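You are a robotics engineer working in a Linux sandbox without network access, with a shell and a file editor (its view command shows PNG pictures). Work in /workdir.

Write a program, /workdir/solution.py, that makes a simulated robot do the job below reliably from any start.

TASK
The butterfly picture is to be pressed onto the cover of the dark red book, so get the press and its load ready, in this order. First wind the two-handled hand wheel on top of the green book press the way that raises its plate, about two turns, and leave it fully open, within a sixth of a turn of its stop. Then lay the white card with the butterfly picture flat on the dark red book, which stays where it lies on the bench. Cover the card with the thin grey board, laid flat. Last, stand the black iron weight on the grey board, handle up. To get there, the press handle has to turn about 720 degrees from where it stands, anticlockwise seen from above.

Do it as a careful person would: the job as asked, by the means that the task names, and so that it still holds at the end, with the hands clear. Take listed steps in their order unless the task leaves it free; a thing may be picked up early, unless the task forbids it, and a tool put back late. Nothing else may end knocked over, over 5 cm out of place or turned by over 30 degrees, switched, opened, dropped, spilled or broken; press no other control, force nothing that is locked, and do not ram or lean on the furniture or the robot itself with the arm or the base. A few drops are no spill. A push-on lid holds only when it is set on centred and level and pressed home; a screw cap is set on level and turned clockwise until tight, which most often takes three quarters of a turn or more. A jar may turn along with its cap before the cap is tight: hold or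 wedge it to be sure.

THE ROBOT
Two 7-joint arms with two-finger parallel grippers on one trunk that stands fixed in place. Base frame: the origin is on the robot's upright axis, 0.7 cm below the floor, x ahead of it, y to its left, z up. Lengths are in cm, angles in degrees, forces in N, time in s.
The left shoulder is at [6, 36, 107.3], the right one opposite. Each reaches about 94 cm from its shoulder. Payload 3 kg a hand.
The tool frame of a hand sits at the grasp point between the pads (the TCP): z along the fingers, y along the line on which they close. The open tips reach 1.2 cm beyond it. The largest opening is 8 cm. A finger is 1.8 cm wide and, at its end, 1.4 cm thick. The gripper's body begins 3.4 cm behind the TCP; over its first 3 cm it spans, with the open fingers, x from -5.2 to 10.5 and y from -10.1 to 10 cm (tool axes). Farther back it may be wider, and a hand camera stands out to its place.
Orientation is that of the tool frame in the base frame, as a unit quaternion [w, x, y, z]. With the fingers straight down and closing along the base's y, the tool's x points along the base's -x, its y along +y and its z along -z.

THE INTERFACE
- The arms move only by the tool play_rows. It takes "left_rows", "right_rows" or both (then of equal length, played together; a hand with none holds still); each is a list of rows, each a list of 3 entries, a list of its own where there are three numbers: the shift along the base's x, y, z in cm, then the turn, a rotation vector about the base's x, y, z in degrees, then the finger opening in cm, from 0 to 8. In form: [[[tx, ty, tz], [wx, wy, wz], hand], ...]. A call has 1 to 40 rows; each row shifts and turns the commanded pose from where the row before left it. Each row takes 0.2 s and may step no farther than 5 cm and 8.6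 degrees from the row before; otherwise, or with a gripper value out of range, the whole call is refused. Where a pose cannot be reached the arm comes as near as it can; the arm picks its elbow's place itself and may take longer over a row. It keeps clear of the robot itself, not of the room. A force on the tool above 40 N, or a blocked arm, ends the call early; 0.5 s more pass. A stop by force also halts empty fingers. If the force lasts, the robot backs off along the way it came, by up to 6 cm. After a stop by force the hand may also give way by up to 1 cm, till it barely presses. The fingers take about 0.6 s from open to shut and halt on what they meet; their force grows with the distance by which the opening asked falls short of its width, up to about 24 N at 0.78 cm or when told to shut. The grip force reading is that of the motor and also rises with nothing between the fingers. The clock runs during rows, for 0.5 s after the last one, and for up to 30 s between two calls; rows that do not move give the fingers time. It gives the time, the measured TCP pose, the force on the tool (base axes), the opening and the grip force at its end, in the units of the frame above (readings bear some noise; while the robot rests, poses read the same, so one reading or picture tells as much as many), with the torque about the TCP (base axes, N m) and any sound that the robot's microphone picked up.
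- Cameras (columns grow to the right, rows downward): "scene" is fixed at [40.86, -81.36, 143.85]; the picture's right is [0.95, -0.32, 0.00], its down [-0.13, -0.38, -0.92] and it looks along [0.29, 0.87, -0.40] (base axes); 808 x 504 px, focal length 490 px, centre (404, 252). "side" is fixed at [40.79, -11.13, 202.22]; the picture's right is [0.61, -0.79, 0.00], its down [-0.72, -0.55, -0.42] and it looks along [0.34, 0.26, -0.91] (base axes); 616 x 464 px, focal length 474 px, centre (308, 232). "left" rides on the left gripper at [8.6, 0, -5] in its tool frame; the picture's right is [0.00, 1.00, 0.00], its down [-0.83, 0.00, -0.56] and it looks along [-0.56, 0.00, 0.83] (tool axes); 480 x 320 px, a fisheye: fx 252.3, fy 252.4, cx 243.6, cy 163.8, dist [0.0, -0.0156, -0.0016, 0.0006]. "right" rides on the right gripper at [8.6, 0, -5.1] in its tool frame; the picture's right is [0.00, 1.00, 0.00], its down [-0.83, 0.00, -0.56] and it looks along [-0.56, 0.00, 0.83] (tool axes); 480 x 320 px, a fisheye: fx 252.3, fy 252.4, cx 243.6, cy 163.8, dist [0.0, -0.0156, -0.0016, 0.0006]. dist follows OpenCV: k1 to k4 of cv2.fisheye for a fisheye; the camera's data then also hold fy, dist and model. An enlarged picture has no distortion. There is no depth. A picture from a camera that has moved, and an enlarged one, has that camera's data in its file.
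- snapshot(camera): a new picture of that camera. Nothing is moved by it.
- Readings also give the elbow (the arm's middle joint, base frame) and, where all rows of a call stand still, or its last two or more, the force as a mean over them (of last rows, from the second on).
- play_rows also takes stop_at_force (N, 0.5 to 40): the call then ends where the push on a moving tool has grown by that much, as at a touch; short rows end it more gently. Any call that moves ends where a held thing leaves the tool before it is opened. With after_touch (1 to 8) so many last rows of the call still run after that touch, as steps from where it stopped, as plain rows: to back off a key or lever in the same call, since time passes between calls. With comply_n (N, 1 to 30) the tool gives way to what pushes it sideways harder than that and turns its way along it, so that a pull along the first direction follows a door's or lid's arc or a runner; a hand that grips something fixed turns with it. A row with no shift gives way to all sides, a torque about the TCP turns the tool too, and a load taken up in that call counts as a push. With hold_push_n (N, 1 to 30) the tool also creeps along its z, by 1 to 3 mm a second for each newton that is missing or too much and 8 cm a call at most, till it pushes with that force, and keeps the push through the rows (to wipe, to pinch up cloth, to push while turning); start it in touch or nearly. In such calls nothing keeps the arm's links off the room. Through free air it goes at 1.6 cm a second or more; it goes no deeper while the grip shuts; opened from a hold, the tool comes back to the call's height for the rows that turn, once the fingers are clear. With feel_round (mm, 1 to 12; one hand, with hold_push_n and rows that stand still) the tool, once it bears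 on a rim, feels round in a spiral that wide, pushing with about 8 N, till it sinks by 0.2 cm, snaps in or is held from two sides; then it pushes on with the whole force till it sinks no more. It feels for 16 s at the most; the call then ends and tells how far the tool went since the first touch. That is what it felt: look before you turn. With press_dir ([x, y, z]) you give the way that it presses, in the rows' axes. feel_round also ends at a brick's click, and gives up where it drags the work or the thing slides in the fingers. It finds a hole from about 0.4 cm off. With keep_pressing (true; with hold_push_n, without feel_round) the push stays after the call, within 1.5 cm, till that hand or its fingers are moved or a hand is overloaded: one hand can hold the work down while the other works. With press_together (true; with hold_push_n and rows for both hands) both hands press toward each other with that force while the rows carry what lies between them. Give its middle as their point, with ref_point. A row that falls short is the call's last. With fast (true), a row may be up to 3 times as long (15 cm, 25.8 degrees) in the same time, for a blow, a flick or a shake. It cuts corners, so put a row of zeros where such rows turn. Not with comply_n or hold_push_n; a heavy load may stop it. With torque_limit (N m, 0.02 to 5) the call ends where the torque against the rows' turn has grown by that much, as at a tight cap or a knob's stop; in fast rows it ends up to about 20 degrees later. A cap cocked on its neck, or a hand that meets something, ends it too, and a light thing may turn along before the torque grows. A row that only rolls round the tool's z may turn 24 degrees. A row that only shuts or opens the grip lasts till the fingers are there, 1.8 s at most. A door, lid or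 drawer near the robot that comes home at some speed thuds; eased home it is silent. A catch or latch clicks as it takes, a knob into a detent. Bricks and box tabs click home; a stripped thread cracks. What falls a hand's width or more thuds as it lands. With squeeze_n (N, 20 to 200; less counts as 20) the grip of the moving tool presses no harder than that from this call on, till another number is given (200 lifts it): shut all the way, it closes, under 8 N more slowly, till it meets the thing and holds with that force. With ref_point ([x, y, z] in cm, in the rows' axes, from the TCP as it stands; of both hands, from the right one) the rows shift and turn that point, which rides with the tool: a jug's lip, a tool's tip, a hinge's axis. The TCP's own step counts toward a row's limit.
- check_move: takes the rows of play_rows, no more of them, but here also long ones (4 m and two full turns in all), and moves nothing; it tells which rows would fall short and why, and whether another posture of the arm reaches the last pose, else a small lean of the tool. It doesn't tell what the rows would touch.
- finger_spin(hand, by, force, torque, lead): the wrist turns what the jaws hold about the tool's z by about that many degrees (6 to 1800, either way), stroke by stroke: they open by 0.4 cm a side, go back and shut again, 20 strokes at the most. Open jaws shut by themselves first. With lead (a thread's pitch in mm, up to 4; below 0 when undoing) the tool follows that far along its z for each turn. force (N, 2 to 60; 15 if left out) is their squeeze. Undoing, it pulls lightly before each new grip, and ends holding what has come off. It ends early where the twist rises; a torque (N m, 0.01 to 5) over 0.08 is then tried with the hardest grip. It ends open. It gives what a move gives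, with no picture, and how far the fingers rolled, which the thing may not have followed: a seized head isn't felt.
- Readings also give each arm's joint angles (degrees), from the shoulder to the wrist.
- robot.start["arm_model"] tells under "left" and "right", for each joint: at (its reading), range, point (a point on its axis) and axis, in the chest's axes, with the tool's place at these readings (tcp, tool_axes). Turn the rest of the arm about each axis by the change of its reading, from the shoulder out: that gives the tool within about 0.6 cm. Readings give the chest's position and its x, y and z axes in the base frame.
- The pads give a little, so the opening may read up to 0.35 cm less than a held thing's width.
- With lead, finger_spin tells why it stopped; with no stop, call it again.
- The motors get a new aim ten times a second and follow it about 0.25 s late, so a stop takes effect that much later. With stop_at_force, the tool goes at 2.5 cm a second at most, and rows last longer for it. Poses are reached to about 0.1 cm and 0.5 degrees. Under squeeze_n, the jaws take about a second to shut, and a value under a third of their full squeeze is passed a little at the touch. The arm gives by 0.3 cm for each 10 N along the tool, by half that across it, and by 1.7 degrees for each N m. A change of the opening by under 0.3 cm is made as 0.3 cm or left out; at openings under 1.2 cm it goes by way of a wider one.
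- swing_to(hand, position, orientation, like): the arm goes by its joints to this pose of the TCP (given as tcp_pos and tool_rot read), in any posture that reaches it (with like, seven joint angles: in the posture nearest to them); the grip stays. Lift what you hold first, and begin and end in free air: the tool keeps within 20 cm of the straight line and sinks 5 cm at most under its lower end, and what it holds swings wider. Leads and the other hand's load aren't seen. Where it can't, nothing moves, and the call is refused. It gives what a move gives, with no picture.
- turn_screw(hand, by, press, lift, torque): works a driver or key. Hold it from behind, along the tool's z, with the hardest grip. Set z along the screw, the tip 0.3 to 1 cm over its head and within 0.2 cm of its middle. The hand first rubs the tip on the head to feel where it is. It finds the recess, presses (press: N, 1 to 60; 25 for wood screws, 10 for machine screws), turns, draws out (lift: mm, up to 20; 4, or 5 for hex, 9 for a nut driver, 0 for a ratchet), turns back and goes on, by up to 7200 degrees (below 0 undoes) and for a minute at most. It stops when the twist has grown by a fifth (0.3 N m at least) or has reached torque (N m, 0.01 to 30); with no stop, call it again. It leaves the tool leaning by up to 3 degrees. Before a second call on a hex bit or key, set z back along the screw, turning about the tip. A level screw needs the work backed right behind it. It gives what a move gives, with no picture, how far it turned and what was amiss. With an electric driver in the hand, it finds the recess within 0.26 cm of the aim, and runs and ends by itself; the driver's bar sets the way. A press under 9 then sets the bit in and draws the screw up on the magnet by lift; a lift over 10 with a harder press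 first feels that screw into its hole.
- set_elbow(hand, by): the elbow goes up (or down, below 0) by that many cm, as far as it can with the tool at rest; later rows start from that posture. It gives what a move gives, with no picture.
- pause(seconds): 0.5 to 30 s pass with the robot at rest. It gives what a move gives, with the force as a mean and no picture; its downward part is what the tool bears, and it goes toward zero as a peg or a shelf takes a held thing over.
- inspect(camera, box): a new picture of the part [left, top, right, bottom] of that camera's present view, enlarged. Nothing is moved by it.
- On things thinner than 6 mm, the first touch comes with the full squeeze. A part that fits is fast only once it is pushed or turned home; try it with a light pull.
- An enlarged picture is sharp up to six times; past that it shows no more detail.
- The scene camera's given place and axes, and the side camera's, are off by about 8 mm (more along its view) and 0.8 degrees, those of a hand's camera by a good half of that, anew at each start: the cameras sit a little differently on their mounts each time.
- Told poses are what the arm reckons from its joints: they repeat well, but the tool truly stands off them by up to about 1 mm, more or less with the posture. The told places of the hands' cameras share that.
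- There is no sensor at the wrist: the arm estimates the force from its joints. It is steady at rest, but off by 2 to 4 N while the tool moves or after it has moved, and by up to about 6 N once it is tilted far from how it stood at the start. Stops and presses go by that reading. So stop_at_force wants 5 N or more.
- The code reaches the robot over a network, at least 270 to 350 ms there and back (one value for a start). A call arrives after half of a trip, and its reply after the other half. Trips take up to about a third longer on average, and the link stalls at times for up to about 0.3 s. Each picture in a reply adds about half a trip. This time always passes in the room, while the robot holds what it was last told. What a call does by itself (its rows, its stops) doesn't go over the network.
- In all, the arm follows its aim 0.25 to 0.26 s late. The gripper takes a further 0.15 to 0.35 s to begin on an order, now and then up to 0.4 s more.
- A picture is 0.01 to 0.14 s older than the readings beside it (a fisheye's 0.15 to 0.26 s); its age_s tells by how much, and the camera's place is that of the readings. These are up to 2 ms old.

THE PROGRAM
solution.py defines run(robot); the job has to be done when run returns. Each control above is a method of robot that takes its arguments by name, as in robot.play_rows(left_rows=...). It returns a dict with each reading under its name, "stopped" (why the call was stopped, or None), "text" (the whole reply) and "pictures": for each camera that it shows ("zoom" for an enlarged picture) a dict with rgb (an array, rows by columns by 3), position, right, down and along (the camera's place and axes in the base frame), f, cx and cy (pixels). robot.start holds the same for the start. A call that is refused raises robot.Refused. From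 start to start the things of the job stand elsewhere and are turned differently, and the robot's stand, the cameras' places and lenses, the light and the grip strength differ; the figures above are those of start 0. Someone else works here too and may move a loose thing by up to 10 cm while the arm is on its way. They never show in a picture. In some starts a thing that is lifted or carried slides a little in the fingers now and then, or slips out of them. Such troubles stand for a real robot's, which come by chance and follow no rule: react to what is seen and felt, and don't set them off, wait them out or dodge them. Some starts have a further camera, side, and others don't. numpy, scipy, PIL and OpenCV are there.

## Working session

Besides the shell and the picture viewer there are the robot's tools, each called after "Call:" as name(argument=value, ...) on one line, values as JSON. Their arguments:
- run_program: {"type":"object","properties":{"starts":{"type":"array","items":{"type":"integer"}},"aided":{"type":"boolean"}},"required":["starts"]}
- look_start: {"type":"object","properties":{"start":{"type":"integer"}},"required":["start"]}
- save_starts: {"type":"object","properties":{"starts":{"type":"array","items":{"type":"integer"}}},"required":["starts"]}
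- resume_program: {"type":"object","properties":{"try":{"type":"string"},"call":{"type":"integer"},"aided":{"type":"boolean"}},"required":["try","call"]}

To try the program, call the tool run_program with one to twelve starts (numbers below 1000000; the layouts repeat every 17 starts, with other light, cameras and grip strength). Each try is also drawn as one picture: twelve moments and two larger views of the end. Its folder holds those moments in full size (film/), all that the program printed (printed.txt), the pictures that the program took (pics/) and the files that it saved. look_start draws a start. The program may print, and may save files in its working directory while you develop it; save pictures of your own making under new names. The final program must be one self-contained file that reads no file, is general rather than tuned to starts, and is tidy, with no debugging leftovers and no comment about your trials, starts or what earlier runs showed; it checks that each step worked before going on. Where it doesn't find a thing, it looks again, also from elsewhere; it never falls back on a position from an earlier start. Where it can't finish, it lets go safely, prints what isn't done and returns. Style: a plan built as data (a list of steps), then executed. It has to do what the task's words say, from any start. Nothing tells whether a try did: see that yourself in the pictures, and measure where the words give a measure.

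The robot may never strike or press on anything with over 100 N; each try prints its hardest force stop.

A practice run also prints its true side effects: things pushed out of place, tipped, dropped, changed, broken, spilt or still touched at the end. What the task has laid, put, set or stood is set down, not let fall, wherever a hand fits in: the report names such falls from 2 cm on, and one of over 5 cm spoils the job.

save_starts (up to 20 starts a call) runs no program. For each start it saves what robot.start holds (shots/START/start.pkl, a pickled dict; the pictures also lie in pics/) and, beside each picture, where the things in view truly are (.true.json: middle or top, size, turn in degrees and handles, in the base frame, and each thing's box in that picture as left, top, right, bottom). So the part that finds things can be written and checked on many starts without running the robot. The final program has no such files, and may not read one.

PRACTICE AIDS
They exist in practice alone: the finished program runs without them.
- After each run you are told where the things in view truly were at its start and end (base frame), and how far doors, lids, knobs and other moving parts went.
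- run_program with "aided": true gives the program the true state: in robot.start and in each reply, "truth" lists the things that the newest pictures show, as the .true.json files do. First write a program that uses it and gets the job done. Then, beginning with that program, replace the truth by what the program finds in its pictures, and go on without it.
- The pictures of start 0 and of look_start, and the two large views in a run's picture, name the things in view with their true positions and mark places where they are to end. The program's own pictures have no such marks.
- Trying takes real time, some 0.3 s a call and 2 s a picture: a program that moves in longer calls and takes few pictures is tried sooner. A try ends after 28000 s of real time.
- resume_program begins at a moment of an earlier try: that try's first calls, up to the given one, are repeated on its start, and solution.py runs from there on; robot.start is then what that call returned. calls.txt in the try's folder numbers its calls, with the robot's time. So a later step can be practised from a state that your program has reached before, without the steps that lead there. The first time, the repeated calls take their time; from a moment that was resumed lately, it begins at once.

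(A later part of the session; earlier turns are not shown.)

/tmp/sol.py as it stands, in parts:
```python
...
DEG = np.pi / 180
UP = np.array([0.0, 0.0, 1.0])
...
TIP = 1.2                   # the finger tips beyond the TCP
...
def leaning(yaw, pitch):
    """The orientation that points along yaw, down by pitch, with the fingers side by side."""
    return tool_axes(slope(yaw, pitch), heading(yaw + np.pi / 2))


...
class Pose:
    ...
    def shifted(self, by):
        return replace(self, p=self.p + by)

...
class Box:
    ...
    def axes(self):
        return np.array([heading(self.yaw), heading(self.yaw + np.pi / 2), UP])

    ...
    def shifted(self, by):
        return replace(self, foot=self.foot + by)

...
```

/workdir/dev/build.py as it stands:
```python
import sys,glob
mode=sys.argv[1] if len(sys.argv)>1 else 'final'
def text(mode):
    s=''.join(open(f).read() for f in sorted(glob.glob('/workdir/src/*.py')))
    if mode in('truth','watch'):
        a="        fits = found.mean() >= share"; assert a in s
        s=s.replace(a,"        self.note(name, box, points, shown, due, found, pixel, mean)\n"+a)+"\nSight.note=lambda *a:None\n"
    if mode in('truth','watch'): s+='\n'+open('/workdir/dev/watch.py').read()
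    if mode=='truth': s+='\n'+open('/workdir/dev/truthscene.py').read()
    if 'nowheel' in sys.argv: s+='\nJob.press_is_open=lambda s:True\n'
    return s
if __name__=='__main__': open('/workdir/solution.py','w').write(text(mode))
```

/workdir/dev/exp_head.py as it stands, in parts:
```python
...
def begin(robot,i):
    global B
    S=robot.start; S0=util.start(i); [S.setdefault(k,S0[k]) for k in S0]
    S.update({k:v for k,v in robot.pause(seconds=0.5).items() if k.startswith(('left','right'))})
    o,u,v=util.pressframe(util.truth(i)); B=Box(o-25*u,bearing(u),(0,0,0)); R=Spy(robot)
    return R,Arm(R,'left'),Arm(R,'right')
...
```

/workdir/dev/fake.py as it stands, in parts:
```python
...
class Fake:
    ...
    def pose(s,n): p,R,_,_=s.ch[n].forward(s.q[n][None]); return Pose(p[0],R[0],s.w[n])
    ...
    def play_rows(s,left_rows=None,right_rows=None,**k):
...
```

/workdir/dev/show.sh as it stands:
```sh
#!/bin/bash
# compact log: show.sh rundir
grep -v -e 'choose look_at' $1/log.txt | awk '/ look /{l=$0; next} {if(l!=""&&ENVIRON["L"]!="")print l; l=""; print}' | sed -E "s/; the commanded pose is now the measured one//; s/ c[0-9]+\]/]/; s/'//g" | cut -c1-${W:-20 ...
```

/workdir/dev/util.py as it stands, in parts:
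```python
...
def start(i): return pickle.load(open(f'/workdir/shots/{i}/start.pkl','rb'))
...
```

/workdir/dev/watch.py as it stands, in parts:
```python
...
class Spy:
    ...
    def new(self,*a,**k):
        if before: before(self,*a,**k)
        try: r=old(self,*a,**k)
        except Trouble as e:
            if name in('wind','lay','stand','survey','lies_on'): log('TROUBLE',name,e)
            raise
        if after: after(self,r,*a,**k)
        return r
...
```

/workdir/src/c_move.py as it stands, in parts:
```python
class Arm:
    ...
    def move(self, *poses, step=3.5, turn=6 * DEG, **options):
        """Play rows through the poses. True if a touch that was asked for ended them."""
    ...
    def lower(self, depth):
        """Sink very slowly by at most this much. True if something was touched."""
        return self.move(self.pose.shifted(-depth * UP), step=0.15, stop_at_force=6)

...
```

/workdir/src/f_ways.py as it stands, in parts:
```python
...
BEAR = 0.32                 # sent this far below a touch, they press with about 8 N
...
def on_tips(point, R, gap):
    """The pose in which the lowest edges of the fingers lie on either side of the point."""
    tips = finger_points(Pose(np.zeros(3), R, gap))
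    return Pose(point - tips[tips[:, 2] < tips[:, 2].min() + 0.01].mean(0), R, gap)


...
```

Call:
run_program(starts=[20,29,34,36,43,47,41,42,48,35,39,44], aided=true)

```text
start 20: the program ran to its end; ended at 663 s after 275 calls; force stops 0; side effects: none; picture: runs/020_start20/film.png
truly, at the start (base frame, cm): press handle middle [87.1, 13.3, 109.9], turned to 720.0 degrees (shut 0.0, open 2340.0); mounted butterfly drawing middle [67.4, 7.4, 82.7], turned 84.0 degrees; red book middle [76.0, -14.7, 84.3], turned 84.0 degrees; cover board middle [66.5, -35.3, 82.7], turned 86.0 degrees; iron weight middle [82.3, -29.5, 86.4], turned -34.0 degrees
truly, at the end (base frame, cm): press handle middle [87.1, 13.3, 111.9], turned to 0.0 degrees (shut 0.0, open 2340.0); mounted butterfly drawing middle [75.8, -14.6, 86.1], turned 84.0 degrees; red book middle [76.0, -14.7, 84.3], turned 84.0 degrees; cover board middle [75.7, -14.7, 86.3], turned 174.0 degrees; iron weight middle [75.7, -14.6, 90.2], turned -102.0 degrees
truly, parts that move: press handle turns from 0 (shut) to 2340 (open) degrees: 720 at the start, 0 to 720 on the way, 0 at the end; press platen slides from 0 (shut) to 65 (open) mm: 20 at the start, 0 to 20 on the way, 0 at the end; left bench drawer slides from 0 (shut) to 320 (open) mm: 48.7 at the start, 48.7 to 48.7 on the way, 48.7 at the end; right bench drawer slides from 0 (shut) to 320 (open) mm: 33.2 at the start, 33.2 to 33.2 on the way, 33.2 at the end
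Done: find the press and its load
Done: wind the press fully open
Done: lay the card on the book
Done: cover the card with the board
stand the weight on the board: stopped in row 6 (right hand): the held thing left the tool; the commanded pose is now the measured one
Done: stand the weight on the board
Done: take the hands clear

start 29: the program ran to its end; ended at 575 s after 242 calls; force stops 0; side effects: none; picture: runs/020_start29/film.png
truly, at the start (base frame, cm): press handle middle [87.2, 15.3, 110.1], turned to 720.0 degrees (shut 0.0, open 2340.0); mounted butterfly drawing middle [66.3, 5.3, 82.8], turned 80.0 degrees; red book middle [76.4, -14.2, 84.4], turned 85.0 degrees; cover board middle [70.6, -32.1, 82.8], turned 170.0 degrees; iron weight middle [89.8, -33.7, 86.5], turned -145.0 degrees
truly, at the end (base frame, cm): press handle middle [87.2, 15.3, 112.1], turned to 0.0 degrees (shut 0.0, open 2340.0); mounted butterfly drawing middle [76.2, -14.1, 86.2], turned 85.0 degrees; red book middle [76.4, -14.2, 84.4], turned 85.0 degrees; cover board middle [76.1, -14.1, 86.4], turned 175.0 degrees; iron weight middle [76.3, -14.0, 90.3], turned -94.0 degrees
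truly, parts that move: press handle turns from 0 (shut) to 2340 (open) degrees: 720 at the start, 0 to 720 on the way, 0 at the end; press platen slides from 0 (shut) to 65 (open) mm: 20 at the start, 0 to 20 on the way, 0 at the end; left bench drawer slides from 0 (shut) to 320 (open) mm: 28.7 at the start, 28.7 to 28.7 on the way, 28.7 at the end; right bench drawer slides from 0 (shut) to 320 (open) mm: 0 at the start, 0 to 0 on the way, 0 at the end
Done: find the press and its load
Done: wind the press fully open
Done: lay the card on the book
Done: cover the card with the board
Done: stand the weight on the board
Done: take the hands clear

start 34: the program ran to its end; ended at 599 s after 240 calls; force stops 0; side effects: none; picture: runs/020_start34/film.png
truly, at the start (base frame, cm): press handle middle [83.0, 26.0, 110.0], turned to 720.0 degrees (shut 0.0, open 2340.0); mounted butterfly drawing middle [64.0, 18.7, 82.7], turned 90.0 degrees; red book middle [75.0, -2.3, 84.4], turned 90.0 degrees; cover board middle [66.7, -21.8, 82.8], turned 156.0 degrees; iron weight middle [80.7, -24.8, 86.5], turned -134.0 degrees
truly, at the end (base frame, cm): press handle middle [83.0, 26.0, 112.0], turned to 0.0 degrees (shut 0.0, open 2340.0); mounted butterfly drawing middle [74.8, -2.3, 86.1], turned 90.0 degrees; red book middle [75.0, -2.3, 84.4], turned 90.0 degrees; cover board middle [74.8, -2.4, 86.3], turned 180.0 degrees; iron weight middle [74.9, -2.3, 90.3], turned -90.0 degrees
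truly, parts that move: press handle turns from 0 (shut) to 2340 (open) degrees: 720 at the start, -0 to 720.1 on the way, 0 at the end; press platen slides from 0 (shut) to 65 (open) mm: 20 at the start, 0 to 20 on the way, 0 at the end; left bench drawer slides from 0 (shut) to 320 (open) mm: 0 at the start, 0 to 0 on the way, 0 at the end; right bench drawer slides from 0 (shut) to 320 (open) mm: 0 at the start, 0 to 0 on the way, 0 at the end
Done: find the press and its load
Done: wind the press fully open
Done: lay the card on the book
Done: cover the card with the board
Done: stand the weight on the board
Done: take the hands clear

start 36: the program ran to its end; ended at 613 s after 242 calls; force stops 0; side effects: none; picture: runs/020_start36/film.png
truly, at the start (base frame, cm): press handle middle [89.4, 15.4, 108.4], turned to 720.0 degrees (shut 0.0, open 2340.0); mounted butterfly drawing middle [69.6, 8.5, 81.1], turned 84.0 degrees; red book middle [75.3, -14.5, 82.7], turned -4.0 degrees; cover board middle [70.8, -30.8, 81.2], turned 85.0 degrees; iron weight middle [89.7, -27.5, 84.9], turned -10.0 degrees
truly, at the end (base frame, cm): press handle middle [89.4, 15.4, 110.4], turned to 0.0 degrees (shut 0.0, open 2340.0); mounted butterfly drawing middle [75.8, -14.6, 84.5], turned 86.0 degrees; red book middle [75.3, -14.5, 82.7], turned -4.0 degrees; cover board middle [75.7, -14.4, 84.7], turned 176.0 degrees; iron weight middle [75.7, -14.5, 88.6], turned -93.0 degrees
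truly, parts that move: press handle turns from 0 (shut) to 2340 (open) degrees: 720 at the start, 0 to 720.1 on the way, 0 at the end; press platen slides from 0 (shut) to 65 (open) mm: 20 at the start, 0 to 20 on the way, 0 at the end; left bench drawer slides from 0 (shut) to 320 (open) mm: 0 at the start, 0 to 0 on the way, 0 at the end; right bench drawer slides from 0 (shut) to 320 (open) mm: 0 at the start, 0 to 0 on the way, 0 at the end
Done: find the press and its load
Done: wind the press fully open
Done: lay the card on the book
Done: cover the card with the board
Done: stand the weight on the board
Done: take the hands clear

start 43: the program ran to its end; ended at 602 s after 247 calls; force stops 0; side effects: none; picture: runs/020_start43/film.png
truly, at the start (base frame, cm): press handle middle [79.7, 25.8, 110.0], turned to 720.0 degrees (shut 0.0, open 2340.0); mounted butterfly drawing middle [60.8, 17.5, 82.7], turned 91.0 degrees; red book middle [68.3, -7.5, 84.4], turned 92.0 degrees; cover board middle [66.2, -21.4, 82.8], turned 91.0 degrees; iron weight middle [93.9, -9.5, 86.5], turned -135.0 degrees
truly, at the end (base frame, cm): press handle middle [79.7, 25.8, 112.0], turned to 0.3 degrees (shut 0.0, open 2340.0); mounted butterfly drawing middle [67.9, -7.6, 86.1], turned 92.0 degrees; red book middle [68.3, -7.5, 84.4], turned 92.0 degrees; cover board middle [67.8, -7.6, 86.3], turned -179.0 degrees; iron weight middle [67.8, -7.6, 90.3], turned -88.0 degrees
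truly, parts that move: press handle turns from 0 (shut) to 2340 (open) degrees: 720 at the start, -0 to 720 on the way, 0.3 at the end; press platen slides from 0 (shut) to 65 (open) mm: 20 at the start, 0 to 20 on the way, 0 at the end; left bench drawer slides from 0 (shut) to 320 (open) mm: 0 at the start, 0 to 0 on the way, 0 at the end; right bench drawer slides from 0 (shut) to 320 (open) mm: 0 at the start, 0 to 0 on the way, 0 at the end
Done: find the press and its load
Done: wind the press fully open
Done: lay the card on the book
Done: cover the card with the board
Done: stand the weight on the board
Done: take the hands clear

start 47: the program ran to its end; ended at 598 s after 247 calls; force stops 0; side effects: none; picture: runs/020_start47/film.png
truly, at the start (base frame, cm): press handle middle [81.1, 20.7, 108.4], turned to 720.0 degrees (shut 0.0, open 2340.0); mounted butterfly drawing middle [61.5, 13.8, 81.1], turned 85.0 degrees; red book middle [62.7, -8.2, 82.8], turned 83.0 degrees; cover board middle [64.7, -25.2, 81.2], turned 107.0 degrees; iron weight middle [86.6, -20.9, 84.9], turned -48.0 degrees
truly, at the end (base frame, cm): press handle middle [81.1, 20.7, 110.4], turned to 0.0 degrees (shut 0.0, open 2340.0); mounted butterfly drawing middle [62.4, -8.2, 84.5], turned 82.0 degrees; red book middle [62.7, -8.2, 82.8], turned 83.0 degrees; cover board middle [62.5, -8.3, 84.7], turned 173.0 degrees; iron weight middle [62.5, -8.2, 88.7], turned -97.0 degrees
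truly, parts that move: press handle turns from 0 (shut) to 2340 (open) degrees: 720 at the start, 0 to 720.1 on the way, 0 at the end; press platen slides from 0 (shut) to 65 (open) mm: 20 at the start, 0 to 20 on the way, 0 at the end; left bench drawer slides from 0 (shut) to 320 (open) mm: 0 at the start, 0 to 0 on the way, 0 at the end; right bench drawer slides from 0 (shut) to 320 (open) mm: 0 at the start, 0 to 0 on the way, 0 at the end
Done: find the press and its load
Done: wind the press fully open
Done: lay the card on the book
Done: cover the card with the board
Done: stand the weight on the board
Done: take the hands clear

start 41: the program ran to its end; ended at 685 s after 278 calls; force stops 0; side effects: none; picture: runs/020_start41/film.png
truly, at the start (base frame, cm): press handle middle [44.5, 78.4, 109.7], turned to 720.0 degrees (shut 0.0, open 2340.0); mounted butterfly drawing middle [37.2, 58.9, 82.5], turned 135.0 degrees; red book middle [59.8, 51.8, 84.1], turned 135.0 degrees; cover board middle [78.2, 41.1, 82.5], turned -55.0 degrees; iron weight middle [75.0, 62.5, 86.2], turned 164.0 degrees
truly, at the end (base frame, cm): press handle middle [44.5, 78.4, 111.7], turned to 0.0 degrees (shut 0.0, open 2340.0); mounted butterfly drawing middle [59.9, 52.0, 85.8], turned 45.0 degrees; red book middle [59.8, 51.8, 84.1], turned 135.0 degrees; cover board middle [60.0, 52.0, 86.0], turned -46.0 degrees; iron weight middle [60.0, 52.0, 90.0], turned -136.0 degrees
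truly, parts that move: press handle turns from 0 (shut) to 2340 (open) degrees: 720 at the start, -0 to 720.1 on the way, 0 at the end; press platen slides from 0 (shut) to 65 (open) mm: 20 at the start, 0 to 20 on the way, 0 at the end; left bench drawer slides from 0 (shut) to 320 (open) mm: 0 at the start, 0 to 0 on the way, 0 at the end; right bench drawer slides from 0 (shut) to 320 (open) mm: 0 at the start, 0 to 0 on the way, 0 at the end
Done: find the press and its load
Done: wind the press fully open
Done: lay the card on the book
Done: cover the card with the board
Done: stand the weight on the board
Done: take the hands clear

start 42: the program ran to its end; ended at 617 s after 257 calls; force stops 0; side effects: none; picture: runs/020_start42/film.png
truly, at the start (base frame, cm): press handle middle [37.6, 79.5, 110.2], turned to 720.0 degrees (shut 0.0, open 2340.0); mounted butterfly drawing middle [33.5, 56.4, 83.0], turned 142.0 degrees; red book middle [59.2, 59.0, 84.6], turned 151.0 degrees; cover board middle [66.0, 34.6, 83.0], turned 129.0 degrees; iron weight middle [75.8, 56.9, 86.7], turned -134.0 degrees
truly, at the end (base frame, cm): press handle middle [37.6, 79.5, 112.2], turned to 0.1 degrees (shut 0.0, open 2340.0); mounted butterfly drawing middle [59.0, 58.5, 86.4], turned 151.0 degrees; red book middle [59.2, 59.0, 84.6], turned 151.0 degrees; cover board middle [59.1, 58.3, 86.6], turned -119.0 degrees; iron weight middle [59.1, 58.3, 90.5], turned 151.0 degrees
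truly, parts that move: press handle turns from 0 (shut) to 2340 (open) degrees: 720 at the start, 0.1 to 720.1 on the way, 0.1 at the end; left bench drawer slides from 0 (shut) to 320 (open) mm: 47.4 at the start, 47.4 to 47.4 on the way, 47.4 at the end; press platen slides from 0 (shut) to 65 (open) mm: 20 at the start, 0 to 20 on the way, 0 at the end; right bench drawer slides from 0 (shut) to 320 (open) mm: 0 at the start, 0 to 0 on the way, 0 at the end
Done: find the press and its load
Done: wind the press fully open
Done: lay the card on the book
Done: cover the card with the board
stand the weight on the board: the weight is not seen where it was
Done: stand the weight on the board
Done: take the hands clear

start 48: the program ran to its end; ended at 698 s after 293 calls; force stops 1, the hardest at 40 N; side effects: none; picture: runs/020_start48/film.png
truly, at the start (base frame, cm): press handle middle [51.2, 73.5, 108.4], turned to 720.0 degrees (shut 0.0, open 2340.0); mounted butterfly drawing middle [42.8, 54.5, 81.1], turned 133.0 degrees; red book middle [65.2, 46.5, 82.7], turned 133.0 degrees; cover board middle [76.1, 31.7, 81.1], turned -69.0 degrees; iron weight middle [93.7, 39.1, 84.9], turned 46.0 degrees
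truly, at the end (base frame, cm): press handle middle [51.2, 73.5, 110.4], turned to 0.1 degrees (shut 0.0, open 2340.0); mounted butterfly drawing middle [65.4, 46.7, 84.5], turned 43.0 degrees; red book middle [65.2, 46.5, 82.7], turned 133.0 degrees; cover board middle [65.4, 46.7, 84.7], turned -47.0 degrees; iron weight middle [65.5, 46.7, 88.6], turned 42.0 degrees
truly, parts that move: press handle turns from 0 (shut) to 2340 (open) degrees: 720 at the start, 0 to 720 on the way, 0.1 at the end; press platen slides from 0 (shut) to 65 (open) mm: 20 at the start, 0 to 20 on the way, 0 at the end; left bench drawer slides from 0 (shut) to 320 (open) mm: 40.1 at the start, 40.1 to 40.1 on the way, 40.1 at the end; right bench drawer slides from 0 (shut) to 320 (open) mm: 0 at the start, 0 to 0 on the way, 0 at the end
Done: find the press and its load
Done: wind the press fully open
lay the card on the book: something is in the way above the card
Done: lay the card on the book
cover the card with the board: stopped in row 4 (left hand): the force on the tool passed its limit at 40 N (the readings are from after the stop); the commanded pose is now the measured one
Done: cover the card with the board
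Done: stand the weight on the board
Done: take the hands clear

start 35: the program ran to its end; ended at 588 s after 242 calls; force stops 0; side effects: none; picture: runs/020_start35/film.png
truly, at the start (base frame, cm): press handle middle [81.9, 15.7, 109.9], turned to 720.0 degrees (shut 0.0, open 2340.0); mounted butterfly drawing middle [62.5, 6.2, 82.6], turned 87.0 degrees; red book middle [70.9, -12.5, 84.2], turned 84.0 degrees; cover board middle [60.8, -34.7, 82.7], turned -97.0 degrees; iron weight middle [90.8, -21.6, 86.4], turned -95.0 degrees
truly, at the end (base frame, cm): press handle middle [81.9, 15.7, 111.9], turned to 0.2 degrees (shut 0.0, open 2340.0); mounted butterfly drawing middle [70.6, -12.5, 86.0], turned 84.0 degrees; red book middle [70.9, -12.5, 84.2], turned 84.0 degrees; cover board middle [70.7, -12.6, 86.2], turned -5.0 degrees; iron weight middle [70.9, -12.4, 90.2], turned -97.0 degrees
truly, parts that move: press handle turns from 0 (shut) to 2340 (open) degrees: 720 at the start, 0.2 to 720.3 on the way, 0.2 at the end; press platen slides from 0 (shut) to 65 (open) mm: 20 at the start, 0 to 20 on the way, 0 at the end; left bench drawer slides from 0 (shut) to 320 (open) mm: 0 at the start, 0 to 0 on the way, 0 at the end; right bench drawer slides from 0 (shut) to 320 (open) mm: 0 at the start, 0 to 0 on the way, 0 at the end
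Done: find the press and its load
Done: wind the press fully open
Done: lay the card on the book
Done: cover the card with the board
Done: stand the weight on the board
Done: take the hands clear

start 39: the program ran to its end; ended at 603 s after 259 calls; force stops 0; side effects: none; picture: runs/020_start39/film.png
truly, at the start (base frame, cm): press handle middle [82.6, 16.3, 108.9], turned to 720.0 degrees (shut 0.0, open 2340.0); mounted butterfly drawing middle [62.7, 18.7, 81.6], turned 96.0 degrees; red book middle [72.0, -12.6, 83.2], turned 85.0 degrees; cover board middle [57.8, -29.8, 81.7], turned 173.0 degrees; iron weight middle [72.1, -35.8, 85.4], turned -133.0 degrees
truly, at the end (base frame, cm): press handle middle [82.6, 16.3, 110.9], turned to 0.0 degrees (shut 0.0, open 2340.0); mounted butterfly drawing middle [71.4, -12.5, 85.0], turned 86.0 degrees; red book middle [72.0, -12.6, 83.2], turned 85.0 degrees; cover board middle [71.3, -12.5, 85.2], turned 176.0 degrees; iron weight middle [71.4, -12.3, 89.1], turned -94.0 degrees
truly, parts that move: press handle turns from 0 (shut) to 2340 (open) degrees: 720 at the start, 0 to 720.2 on the way, 0 at the end; press platen slides from 0 (shut) to 65 (open) mm: 20 at the start, 0 to 20 on the way, 0 at the end; left bench drawer slides from 0 (shut) to 320 (open) mm: 27.6 at the start, 27.6 to 27.6 on the way, 27.6 at the end; right bench drawer slides from 0 (shut) to 320 (open) mm: 0 at the start, 0 to 0 on the way, 0 at the end
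Done: find the press and its load
Done: wind the press fully open
Done: lay the card on the book
Done: cover the card with the board
stand the weight on the board: stopped in row 10 (right hand): the held thing left the tool; the commanded pose is now the measured one
stand the weight on the board: stopped in row 1 (right hand): the held thing left the tool; the commanded pose is now the measured one
Done: stand the weight on the board
Done: take the hands clear

start 44: the program ran to its end; ended at 617 s after 245 calls; force stops 0; side effects: none; picture: runs/020_start44/film.png
truly, at the start (base frame, cm): press handle middle [83.0, 18.7, 109.2], turned to 720.0 degrees (shut 0.0, open 2340.0); mounted butterfly drawing middle [63.5, 11.5, 81.9], turned 86.0 degrees; red book middle [81.7, -14.5, 83.5], turned -89.0 degrees; cover board middle [62.0, -31.1, 82.0], turned -97.0 degrees; iron weight middle [79.8, -34.2, 85.7], turned -100.0 degrees
truly, at the end (base frame, cm): press handle middle [83.0, 18.7, 111.2], turned to 0.0 degrees (shut 0.0, open 2340.0); mounted butterfly drawing middle [81.5, -14.5, 85.3], turned 91.0 degrees; red book middle [81.7, -14.5, 83.5], turned -89.0 degrees; cover board middle [81.5, -14.6, 85.5], turned -179.0 degrees; iron weight middle [81.6, -14.4, 89.5], turned -89.0 degrees
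truly, parts that move: press handle turns from 0 (shut) to 2340 (open) degrees: 720 at the start, 0 to 720.1 on the way, 0 at the end; press platen slides from 0 (shut) to 65 (open) mm: 20 at the start, 0 to 20 on the way, 0 at the end; left bench drawer slides from 0 (shut) to 320 (open) mm: 0 at the start, 0 to 0 on the way, 0 at the end; right bench drawer slides from 0 (shut) to 320 (open) mm: 0 at the start, 0 to 0 on the way, 0 at the end
Done: find the press and its load
Done: wind the press fully open
Done: lay the card on the book
Done: cover the card with the board
Done: stand the weight on the board
Done: take the hands clear
```

```bash
cd /workdir; cat /tmp/fj.txt | cut -c1-200; L=1 W=200 dev/show.sh runs/020_start48 | grep -B5 -A2 "TROUBLE"; echo; L=1 W=200 dev/show.sh runs/020_start39 | tail -22; grep -h "TRUE\|MISSED" runs/020*/log.txt
```

```text
0 cpu 11 t 480 calls 227 slides 4 swings 6 miss 0 min score 0.56 []
1 cpu 17 t 486 calls 230 slides 4 swings 7 miss 0 min score 0.38 []
2 cpu 18 t 477 calls 228 slides 3 swings 7 miss 0 min score 0.24 []
3 cpu 29 t 502 calls 232 slides 4 swings 7 miss 0 min score 0.2 []
4 cpu 14 t 504 calls 237 slides 5 swings 4 miss 0 min score 0.72 []
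5 cpu 9 t 492 calls 234 slides 4 swings 9 miss 0 min score 0.56 []
6 cpu 10 t 488 calls 229 slides 4 swings 6 miss 0 min score 0.58 []
7 cpu 43 t 528 calls 248 slides 5 swings 11 miss 0 min score -0.28 []
8 cpu 40 t 517 calls 245 slides 5 swings 13 miss 0 min score -0.16 []
9 cpu 17 t 476 calls 224 slides 4 swings 4 miss 0 min score -0.16 []
10 cpu 20 t 512 calls 235 slides 4 swings 6 miss 0 min score 0.34 []
11 cpu 11 t 487 calls 229 slides 4 swings 6 miss 0 min score 0.73 []
12 cpu 16 t 499 calls 236 slides 5 swings 4 miss 0 min score 0.4 []
13 cpu 22 t 477 calls 223 slides 4 swings 4 miss 0 min score 0.37 []
14 cpu 21 t 519 calls 244 slides 4 swings 13 miss 0 min score 0.0 []
15 cpu 15 t 468 calls 222 slides 4 swings 5 miss 0 min score 0.29 []
16 cpu 19 t 491 calls 226 slides 4 swings 4 miss 0 min score 0.41 []
0 cpu 13 t 468 calls 222 slides 4 swings 4 miss 0 min score 0.62 []
1 cpu 15 t 487 calls 228 slides 4 swings 6 miss 0 min score 0.52 []
2 cpu 38 t 479 calls 228 slides 3 swings 7 miss 0 min score 0.08 []
[210 t496]  carried card 0.14 41.8 [-2.4 -0.8  0.6] to (16.87 -29.27 3.40 0.2)
[214 t504]  look left book(16.88 -29.26 0.00 0.2)e[-0.15 -0.06 0.02 -0.1] card(17.71 -29.37 3.40 -0.4)e[0.04 0.02 0.02 0.3]
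[214 t504] slide card (17.71 -29.37 3.40 -0.4) -> (16.88 -29.26 3.40 0.2)
[214 t504]  choose slide (0.94, left, , 1.00 0.00 1.01 1.57 1 6.50)
[216 t510]  look left board(14.98 -47.65 0.00 -21.7)e[0.01 -0.07 0.03 -0.0] book(16.94 -29.29 0.00 0.1)e[-0.10 -0.03 0.03 -0.2] card(17.72 -29.38 3.40 -0.4)e[0.04 0.03 0.03 0.3] weight(32.91 -54.01 0.
[218 t516] TROUBLE lay something is in the way above the card
[225 t530]  look left board(14.99 -47.66 0.00 -21.6)e[0.01 -0.07 0.03 0.0] book(16.94 -29.30 0.00 0.1)e[-0.10 -0.04 0.03 -0.3] card(17.71 -29.38 3.40 -0.4)e[0.02 0.01 0.03 0.3] weight(32.93 -54.01 0.0
[225 t530] slide card (17.71 -29.38 3.40 -0.4) -> (16.94 -29.30 3.40 0.1)
--
[234 t546] slide board (14.98 -47.68 0.00 -21.6) -> (1.90 -47.68 0.00 -21.6)
[234 t546]  choose slide (1.00, left, , 1.00 1.00 0.74 1.57 1 6.50)
[239 t561]  look left board(14.96 -47.64 0.00 -21.6)e[0.02 -0.06 0.02 0.1]
[239 t561]  touched board -0.05
[240 t563]   STOP play_rows stopped in row 4 (left hand): the force on the tool passed its limit at 40 N (the readings are from after the stop); the commanded pose is now the mea
[240 t563] TROUBLE lay stopped in row 4 (left hand): the force on the tool passed its limit at 40 N (the readings are from after the stop)
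[247 t578]  look left board(15.10 -47.75 0.00 -22.1)e[0.10 -0.04 0.02 -0.4] book(16.95 -29.28 0.00 0.0)e[-0.07 -0.01 0.02 -0.2] card(17.27 -29.31 3.40 -0.1)e[-0.02 -0.01 0.02 -0.4]
[247 t578]  choose transfer_way (0.76, left, , (1.90 -47.75 0.00 -22.1) Hold(q0 a-1.5 s0 r1) 3.14)

[231 t542]   STOP play_rows stopped in row 10 (right hand): the held thing left the tool
[231 t542] TROUBLE stand stopped in row 10 (right hand): the held thing left the tool
[231 t542] TROUBLE stand stopped in row 10 (right hand): the held thing left the tool
[238 t558]  look right board(16.27 -29.73 3.55 -89.1)e[-0.05 0.03 -0.01 -0.2] book(16.99 -29.74 0.00 0.1)e[-0.04 0.06 0.04 0.0] weight(18.61 -46.72 0.00 61.3)e[-0.03 -0.10 0.04 -0.7]
[238 t558] stand
[238 t558]  choose stand (0.97, right, , -1.07 1.57 -1 0.52)
[242 t565]  look right weight(18.57 -46.66 0.00 62.0)e[-0.05 -0.03 0.04 -0.0]
[245 t576]  carried weight 0.97 17.6 [-3.2 -0.1 -3. ] to (16.27 -29.71 3.80 -88.5)
[246 t577]   STOP play_rows stopped in row 1 (right hand): the held thing left the tool
[246 t577] TROUBLE stand stopped in row 1 (right hand): the held thing left the tool
[246 t577] TROUBLE stand stopped in row 1 (right hand): the held thing left the tool
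[250 t584]  look right board(16.27 -29.71 3.55 -89.1)e[-0.05 0.05 -0.01 -0.2] book(17.00 -29.73 0.00 0.0)e[-0.03 0.07 0.04 0.0]
[250 t584]   MISSED weight 37
[252 t587]  look right board(16.28 -29.71 3.55 -89.1)e[-0.05 0.05 -0.01 -0.2] book(17.00 -29.73 0.00 0.0)e[-0.03 0.07 0.04 -0.0]
[252 t587]   MISSED weight 38
[254 t592]  look right board(16.27 -29.72 3.55 -89.1)e[-0.06 0.05 -0.01 -0.2] book(17.00 -29.73 0.00 0.0)e[-0.04 0.07 0.04 -0.0]
[254 t592]   MISSED weight 39
[256 t595]  look right board(16.28 -29.72 3.55 -89.1)e[-0.06 0.04 -0.01 -0.2] book(16.99 -29.73 0.00 0.0)e[-0.04 0.07 0.04 -0.0]
[256 t595]   MISSED weight 40
[258 t598]  look right board(16.27 -29.72 3.55 -89.2)e[-0.06 0.04 -0.01 -0.2] book(16.99 -29.73 0.00 0.0)e[-0.04 0.07 0.04 0.0] weight(16.49 -29.55 3.80 -89.3)e[0.07 -0.01 0.04 -0.4]
[259 t603] TRUE card[ 0.61 -0.05  3.4 ]-89/0 board[-0.01  0.1   0.2 ]0/0 weight[-0.21  0.09  0.2 ]0/0 wheel 0.0
[259 t603] end
[275 t662 c29] TRUE card[ 0.21 -0.08  3.4 ]90/0 board[-0.11  0.09  0.1 ]-0/0 weight[-0.1  -0.01  0.3 ]-6/0 wheel 0.0
[242 t575 c17] TRUE card[ 0.21 -0.08  3.4 ]-90/0 board[-0.01  0.1   0.1 ]0/0 weight[-0.12  0.19  0.3 ]1/0 wheel 0.0
[240 t599 c17] TRUE card[0.2 0.  3.3]-90/0 board[-0.1 -0.   0.2]0/0 weight[-0.1  0.1  0.2]0/0 wheel 0.0
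[242 t588 c26] TRUE card[0.3  0.03 3.4 ]90/0 board[-0.09 -0.11  0.2 ]1/0 weight[ 0.22 -0.18  0.2 ]-2/0 wheel 0.2
[242 t613 c38] TRUE card[-0.06 -0.51  3.4 ]0/0 board[0.19 0.11 0.2 ]0/0 weight[0.1  0.01 0.2 ]1/0 wheel 0.0
[250 t584 c18]   MISSED weight 37
[252 t587 c19]   MISSED weight 38
[254 t592 c19]   MISSED weight 39
[256 t595 c20]   MISSED weight 40
[259 t603 c20] TRUE card[ 0.61 -0.05  3.4 ]-89/0 board[-0.01  0.1   0.2 ]0/0 weight[-0.21  0.09  0.2 ]0/0 wheel 0.0
[278 t684 c49] TRUE card[-0.21 -0.07  3.4 ]0/0 board[ 0.07 -0.07  0.1 ]-1/0 weight[0.  0.  0.3]0/0 wheel 0.0
[235 t565 c36]   MISSED weight 34
[242 t581 c36]   MISSED weight 35
[257 t616 c38] TRUE card[0.53 0.07 3.4 ]-90/0 board[-0.18  0.13  0.1 ]0/0 weight[0.  0.  0.3]0/0 wheel 0.1
[247 t601 c25] TRUE card[0.4  0.09 3.3 ]-90/0 board[0.  0.1 0.2]-1/0 weight[0.  0.  0.2]1/0 wheel 0.3
[245 t617 c24] TRUE card[-0.2  0.   3.4]-90/0 board[-0.1  0.   0.2]0/0 weight[-0.2  0.1  0.2]0/0 wheel 0.0
[247 t597 c19] TRUE card[0.3  0.04 3.4 ]89/0 board[-0.09 -0.11  0.1 ]1/0 weight[-0.1  -0.01  0.2 ]0/0 wheel 0.0
[293 t698 c46] TRUE card[-0.28 -0.01  3.4 ]0/0 board[0.  0.  0.2]0/0 weight[ 0.07 -0.07  0.2 ]-1/0 wheel 0.1
```

```bash
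cd /workdir && cat dev/exp_head.py | head -40; cat > solution.py <<'E'
import numpy as np
def run(robot):
    print(robot.start['text'][:900])
    d=-0.5*np.array([np.cos(0.75),np.sin(0.75),0])
    rows=[[[0,0,-0.32],[0,0,0],6.5],[[0,0,0],[0,0,0],6.5]]+[[d.tolist(),[0,0,0],6.5]]*6
    r=robot.play_rows(left_rows=rows); print(r['text'][:1200])
E
```

```text
import sys; sys.path.insert(0,'/workdir/dev')
from build import text
exec(text('watch'))
import pickle, util
def begin(robot,i):
    global B
    S=robot.start; S0=util.start(i); [S.setdefault(k,S0[k]) for k in S0]
    S.update({k:v for k,v in robot.pause(seconds=0.5).items() if k.startswith(('left','right'))})
    o,u,v=util.pressframe(util.truth(i)); B=Box(o-25*u,bearing(u),(0,0,0)); R=Spy(robot)
    return R,Arm(R,'left'),Arm(R,'right')
def tell(R,A,tag,*names,cam=None):
    R.snapshot(camera=cam or A.name)
    print(tag,'tcp',B.local(A.pose.p),'F',A.force,*['%s %s %.1f tilt %s'%(n,B.local(truebox(n).foot),wrap(truebox(n).yaw-B.yaw,np.pi)/DEG,TRUTH[n]['tilt']) for n in names if n in R.fresh])
```

Call:
resume_program(try="020_start48", call=239)

```text
start 48: the program ran to its end; ended at 564 s after 1 calls; force stops 0; side effects: greyboard is still touched; picture: runs/021_start48/film.png
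truly, at the start (base frame, cm): press handle middle [51.2, 73.5, 108.4], turned to 720.0 degrees (shut 0.0, open 2340.0); mounted butterfly drawing middle [42.8, 54.5, 81.1], turned 133.0 degrees; red book middle [65.2, 46.5, 82.7], turned 133.0 degrees; cover board middle [76.1, 31.7, 81.1], turned -69.0 degrees; iron weight middle [93.7, 39.1, 84.9], turned 46.0 degrees
truly, at the end (base frame, cm): press handle middle [51.2, 73.5, 110.4], turned to 0.1 degrees (shut 0.0, open 2340.0); mounted butterfly drawing middle [65.4, 46.7, 84.5], turned 43.0 degrees; red book middle [65.2, 46.5, 82.7], turned 133.0 degrees; cover board middle [74.0, 29.7, 81.1], turned -69.0 degrees; iron weight middle [93.7, 39.1, 84.9], turned 46.0 degrees; endpaper middle [93.5, 17.3, 81.0], its own corners [[111.6, 19.0, 81.0], [97.9, 34.9, 81.0], [75.4, 15.5, 81.0], [89.1, -0.4, 81.0]], 100% lying open; notebook middle [67.4, 48.4, 67.1], turned 135.0 degrees; pen pot middle [98.6, 51.5, 85.9], turned 133.0 degrees; right bench drawer middle [101.4, 12.0, 68.5], slid to 0.0 (shut 0.0, open 32.0); left bench drawer middle [52.6, 58.8, 68.5], slid to 4.01 (shut 0.0, open 32.0)
truly, parts that move: press handle turns from 0 (shut) to 2340 (open) degrees: 720 at the start, 0 to 720 on the way, 0.1 at the end; press platen slides from 0 (shut) to 65 (open) mm: 20 at the start, 0 to 20 on the way, 0 at the end; left bench drawer slides from 0 (shut) to 320 (open) mm: 40.1 at the start, 40.1 to 40.1 on the way, 40.1 at the end; right bench drawer slides from 0 (shut) to 320 (open) mm: 0 at the start, 0 to 0 on the way, 0 at the end
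taken
t: 564.1
left_tcp_pos: [74.77, 30.2, 82.49]
left_tool_rot: [0.004, -0.366, 0.931, 0.002]
left_wrist_force: [3.7, 2.9, 3.2]
left_ft_torque: [0.02, 0.08, -0.02]
left_width: 6.52
left_gripper_force: 0.2
left_joint angles: [7.1, 42.6, -2.5, 93.3, 2.0, 43.7, 46.6]
left_elbow: [33.29, 32.99, 125.0]
right_tcp_pos: [36.0, -41.99, 131.3]
right_tool_rot: [0.001, 0.001, 1.0, -0.001]
right_wrist_force: [-0.2, -0.3, 0.6]
right_ft_torque: [0.3, -0.2, -0.14]
right_width: 7.99
right_gripper_force: 0.1
right_joint angles: [27.4, -45.6, -20.8, 119.1, -15.3, 104.1, 8.8]
right_elbow: [-7.89, -46.51, 134.91]
left joints allow a turn about the tool's z of: [280.0, -90.0]
chest position: [-0.01, 0.01, 107.32]
chest axes: [[1.0, 0.0, 0.0001], [0.0, 1.0, 0.0], [-0.0001, 0.0, 1.0]]
```

```bash
cd /workdir && cat dev/exp_head.py > solution.py && cat >> solution.py <<'E'

def run(robot):
    R,A,_=begin(robot,14); rng=np.random.default_rng(0)
    spot=A.pose.p-TIP*UP; A.move(A.pose.shifted(2*UP))
    for yaw,pitch in ((0,90),(7,90),(0,86),(7,86),(0,90)):
        out=[]
        for k in range(14):
            P=on_tips(spot,leaning(B.yaw+(yaw+rng.normal()*0.3)*DEG,pitch*DEG),6.5)
            try:
                A.move(P.shifted(1.0*UP)); st='touch'
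                A.lower(2.0); st='drag'; Q=A.pose.shifted(-BEAR*UP)
                A.move(Q,Q,Q.shifted(-3*B.axes[0]),Q,step=0.5); out.append('%.0f'%A.force[2])
            except Trouble as e: out.append(st+':'+str(e)[11:17]+str(e).split('limit at')[-1][:6])
            A.move(A.pose.shifted(UP))
        print(yaw,pitch,*out)
E
```

```text
(no output)
```

Call:
resume_program(try="020_start48", call=239)

```text
start 48: the program ran to its end; ended at 1159 s after 282 calls; force stops 2, the hardest at 40 N; side effects: none; picture: runs/022_start48/film.png
truly, at the start (base frame, cm): press handle middle [51.2, 73.5, 108.4], turned to 720.0 degrees (shut 0.0, open 2340.0); mounted butterfly drawing middle [42.8, 54.5, 81.1], turned 133.0 degrees; red book middle [65.2, 46.5, 82.7], turned 133.0 degrees; cover board middle [76.1, 31.7, 81.1], turned -69.0 degrees; iron weight middle [93.7, 39.1, 84.9], turned 46.0 degrees
truly, at the end (base frame, cm): press handle middle [51.2, 73.5, 110.4], turned to 0.1 degrees (shut 0.0, open 2340.0); mounted butterfly drawing middle [65.4, 46.7, 84.5], turned 43.0 degrees; red book middle [65.2, 46.5, 82.7], turned 133.0 degrees; cover board middle [76.6, 27.2, 81.1], turned -71.0 degrees; iron weight middle [93.7, 39.1, 84.9], turned 46.0 degrees; endpaper middle [93.6, 17.2, 81.0], its own corners [[111.7, 18.9, 81.0], [98.0, 34.9, 81.0], [75.5, 15.5, 81.0], [89.2, -0.4, 81.0]], 100% lying open; notebook middle [67.4, 48.4, 67.1], turned 135.0 degrees; pen pot middle [98.6, 51.5, 85.9], turned 133.0 degrees; right bench drawer middle [101.4, 12.0, 68.5], slid to 0.0 (shut 0.0, open 32.0); left bench drawer middle [52.6, 58.8, 68.5], slid to 4.01 (shut 0.0, open 32.0)
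truly, parts that move: press handle turns from 0 (shut) to 2340 (open) degrees: 720 at the start, 0.1 to 720 on the way, 0.1 at the end; right bench drawer slides from 0 (shut) to 320 (open) mm: 0 at the start, 0 to 0 on the way, 0 at the end; left bench drawer slides from 0 (shut) to 320 (open) mm: 40.1 at the start, 40.1 to 40.1 on the way, 40.1 at the end
0 90 6 5 5 4 6 drag:row 4  40 N  4 6 drag:row 14 40 N  4 4 4 5 5
7 90 5 8 3 4 6 6 5 -0 5 6 6 7 -0 7
0 86 4 4 5 7 6 5 6 6 3 5 8 7 5 5
7 86 5 3 6 4 6 4 5 6 5 6 4 6 6 7
0 90 8 4 7 5 5 4 5 5 6 6 1 5 5 6
```

```bash
cd /workdir/dev && export OMP_NUM_THREADS=1 && python see.py 020_start39 37 38 39 41 | tail -9 | cut -c1-200; cp ../pics/m.png ../pics/m1.png; python see.py 020_start42 34 35 | grep "^3[3-7] " | cut -c1-200; cp ../pics/m.png ../pics/m2.png; python see.py 019_start25 24 | grep "^2[3-5] "| cut -c1-200; python - <<'E'
from PIL import Image
ims=[Image.open('/workdir/pics/%s.png'%n) for n in ('m1','m2','m')]
W=max(i.width for i in ims); o=Image.new('RGB',(W,sum(i.height for i in ims))); y=0
for i in ims: o.paste(i,(0,y)); y+=i.height
o.resize((int(W*.75),int(y*.75))).save('/workdir/pics/m.png')
E
```

```text
36 r 0.0s z0.04 wei 45/48[-0.05 -0.04 -0.0]
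37 r 0.3s z0.04 boo 25/27[-0.04 0.06 0.0] boa 47/48[-0.06 0.05 -0.2] (WEI 25/40)
38 r 0.3s z0.04 boo 26/27[-0.04 0.07 -0.0] boa 44/47[-0.05 0.04 -0.2] (WEI 18/28)
39 r 0.3s z0.04 boo 15/15[-0.04 0.07 -0.0] boa 23/25[-0.06 0.04 -0.2] (WEI 19/25)
40 r 0.3s z0.04 boo 22/23[-0.05 0.07 -0.0] boa 48/48[-0.06 0.03 -0.2] (WEI 24/39)
41 r 0.3s z0.04 boo 20/20[-0.05 0.07 0.0] boa 40/42[-0.06 0.03 -0.2] wei 36/40[0.08 -0.01 -0.4]
left [0.01 0.3  0.51] [-0.24 -0.37 -0.48]
right [ 0.41  0.28 -0.04] [0.21 0.06 0.06]
clutter (10.0, array([ 18.1 , -89.28])) (10.0, array([ 19.41, -48.78])) (0.05, array([ -7.42, -69.97]))
33 l 0.1s z-0.01 boo 15/15[0.01 -0.06 0.1] boa 28/28[0.01 0.05 -0.4] wei 46/48[0.06 -0.00 0.3]
34 l 0.3s z-0.01 boo 13/13[0.01 -0.05 0.1] boa 16/17[0.00 0.09 -0.3] (WEI 20/36)
35 l 0.3s z-0.01 boo 15/15[0.01 -0.05 0.1] boa 33/34[0.01 0.08 -0.3] (WEI 24/40)
36 l 0.3s z-0.01 boo 29/29[0.02 -0.05 0.1] boa 48/48[0.01 0.10 -0.3] wei 47/48[0.07 0.08 0.2]!8124
37 l 0.1s z-0.01 boo 17/17[0.02 -0.05 0.1] boa 48/48[0.02 0.10 -0.3] wei 44/46[0.05 0.03 0.4]
23 l 0.0s z-0.03 boa 47/47[-0.04 -0.06 -0.1]
24 l 0.2s z-0.03 (BOA 5/27)
25 l 0.3s z-0.03 (BOO 4/11) car 35/37[-0.03 0.17 0.4] boa 48/48[-0.01 0.00 0.2]!4647 wei 45/48[0.02 0.61 1.2]!18
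```

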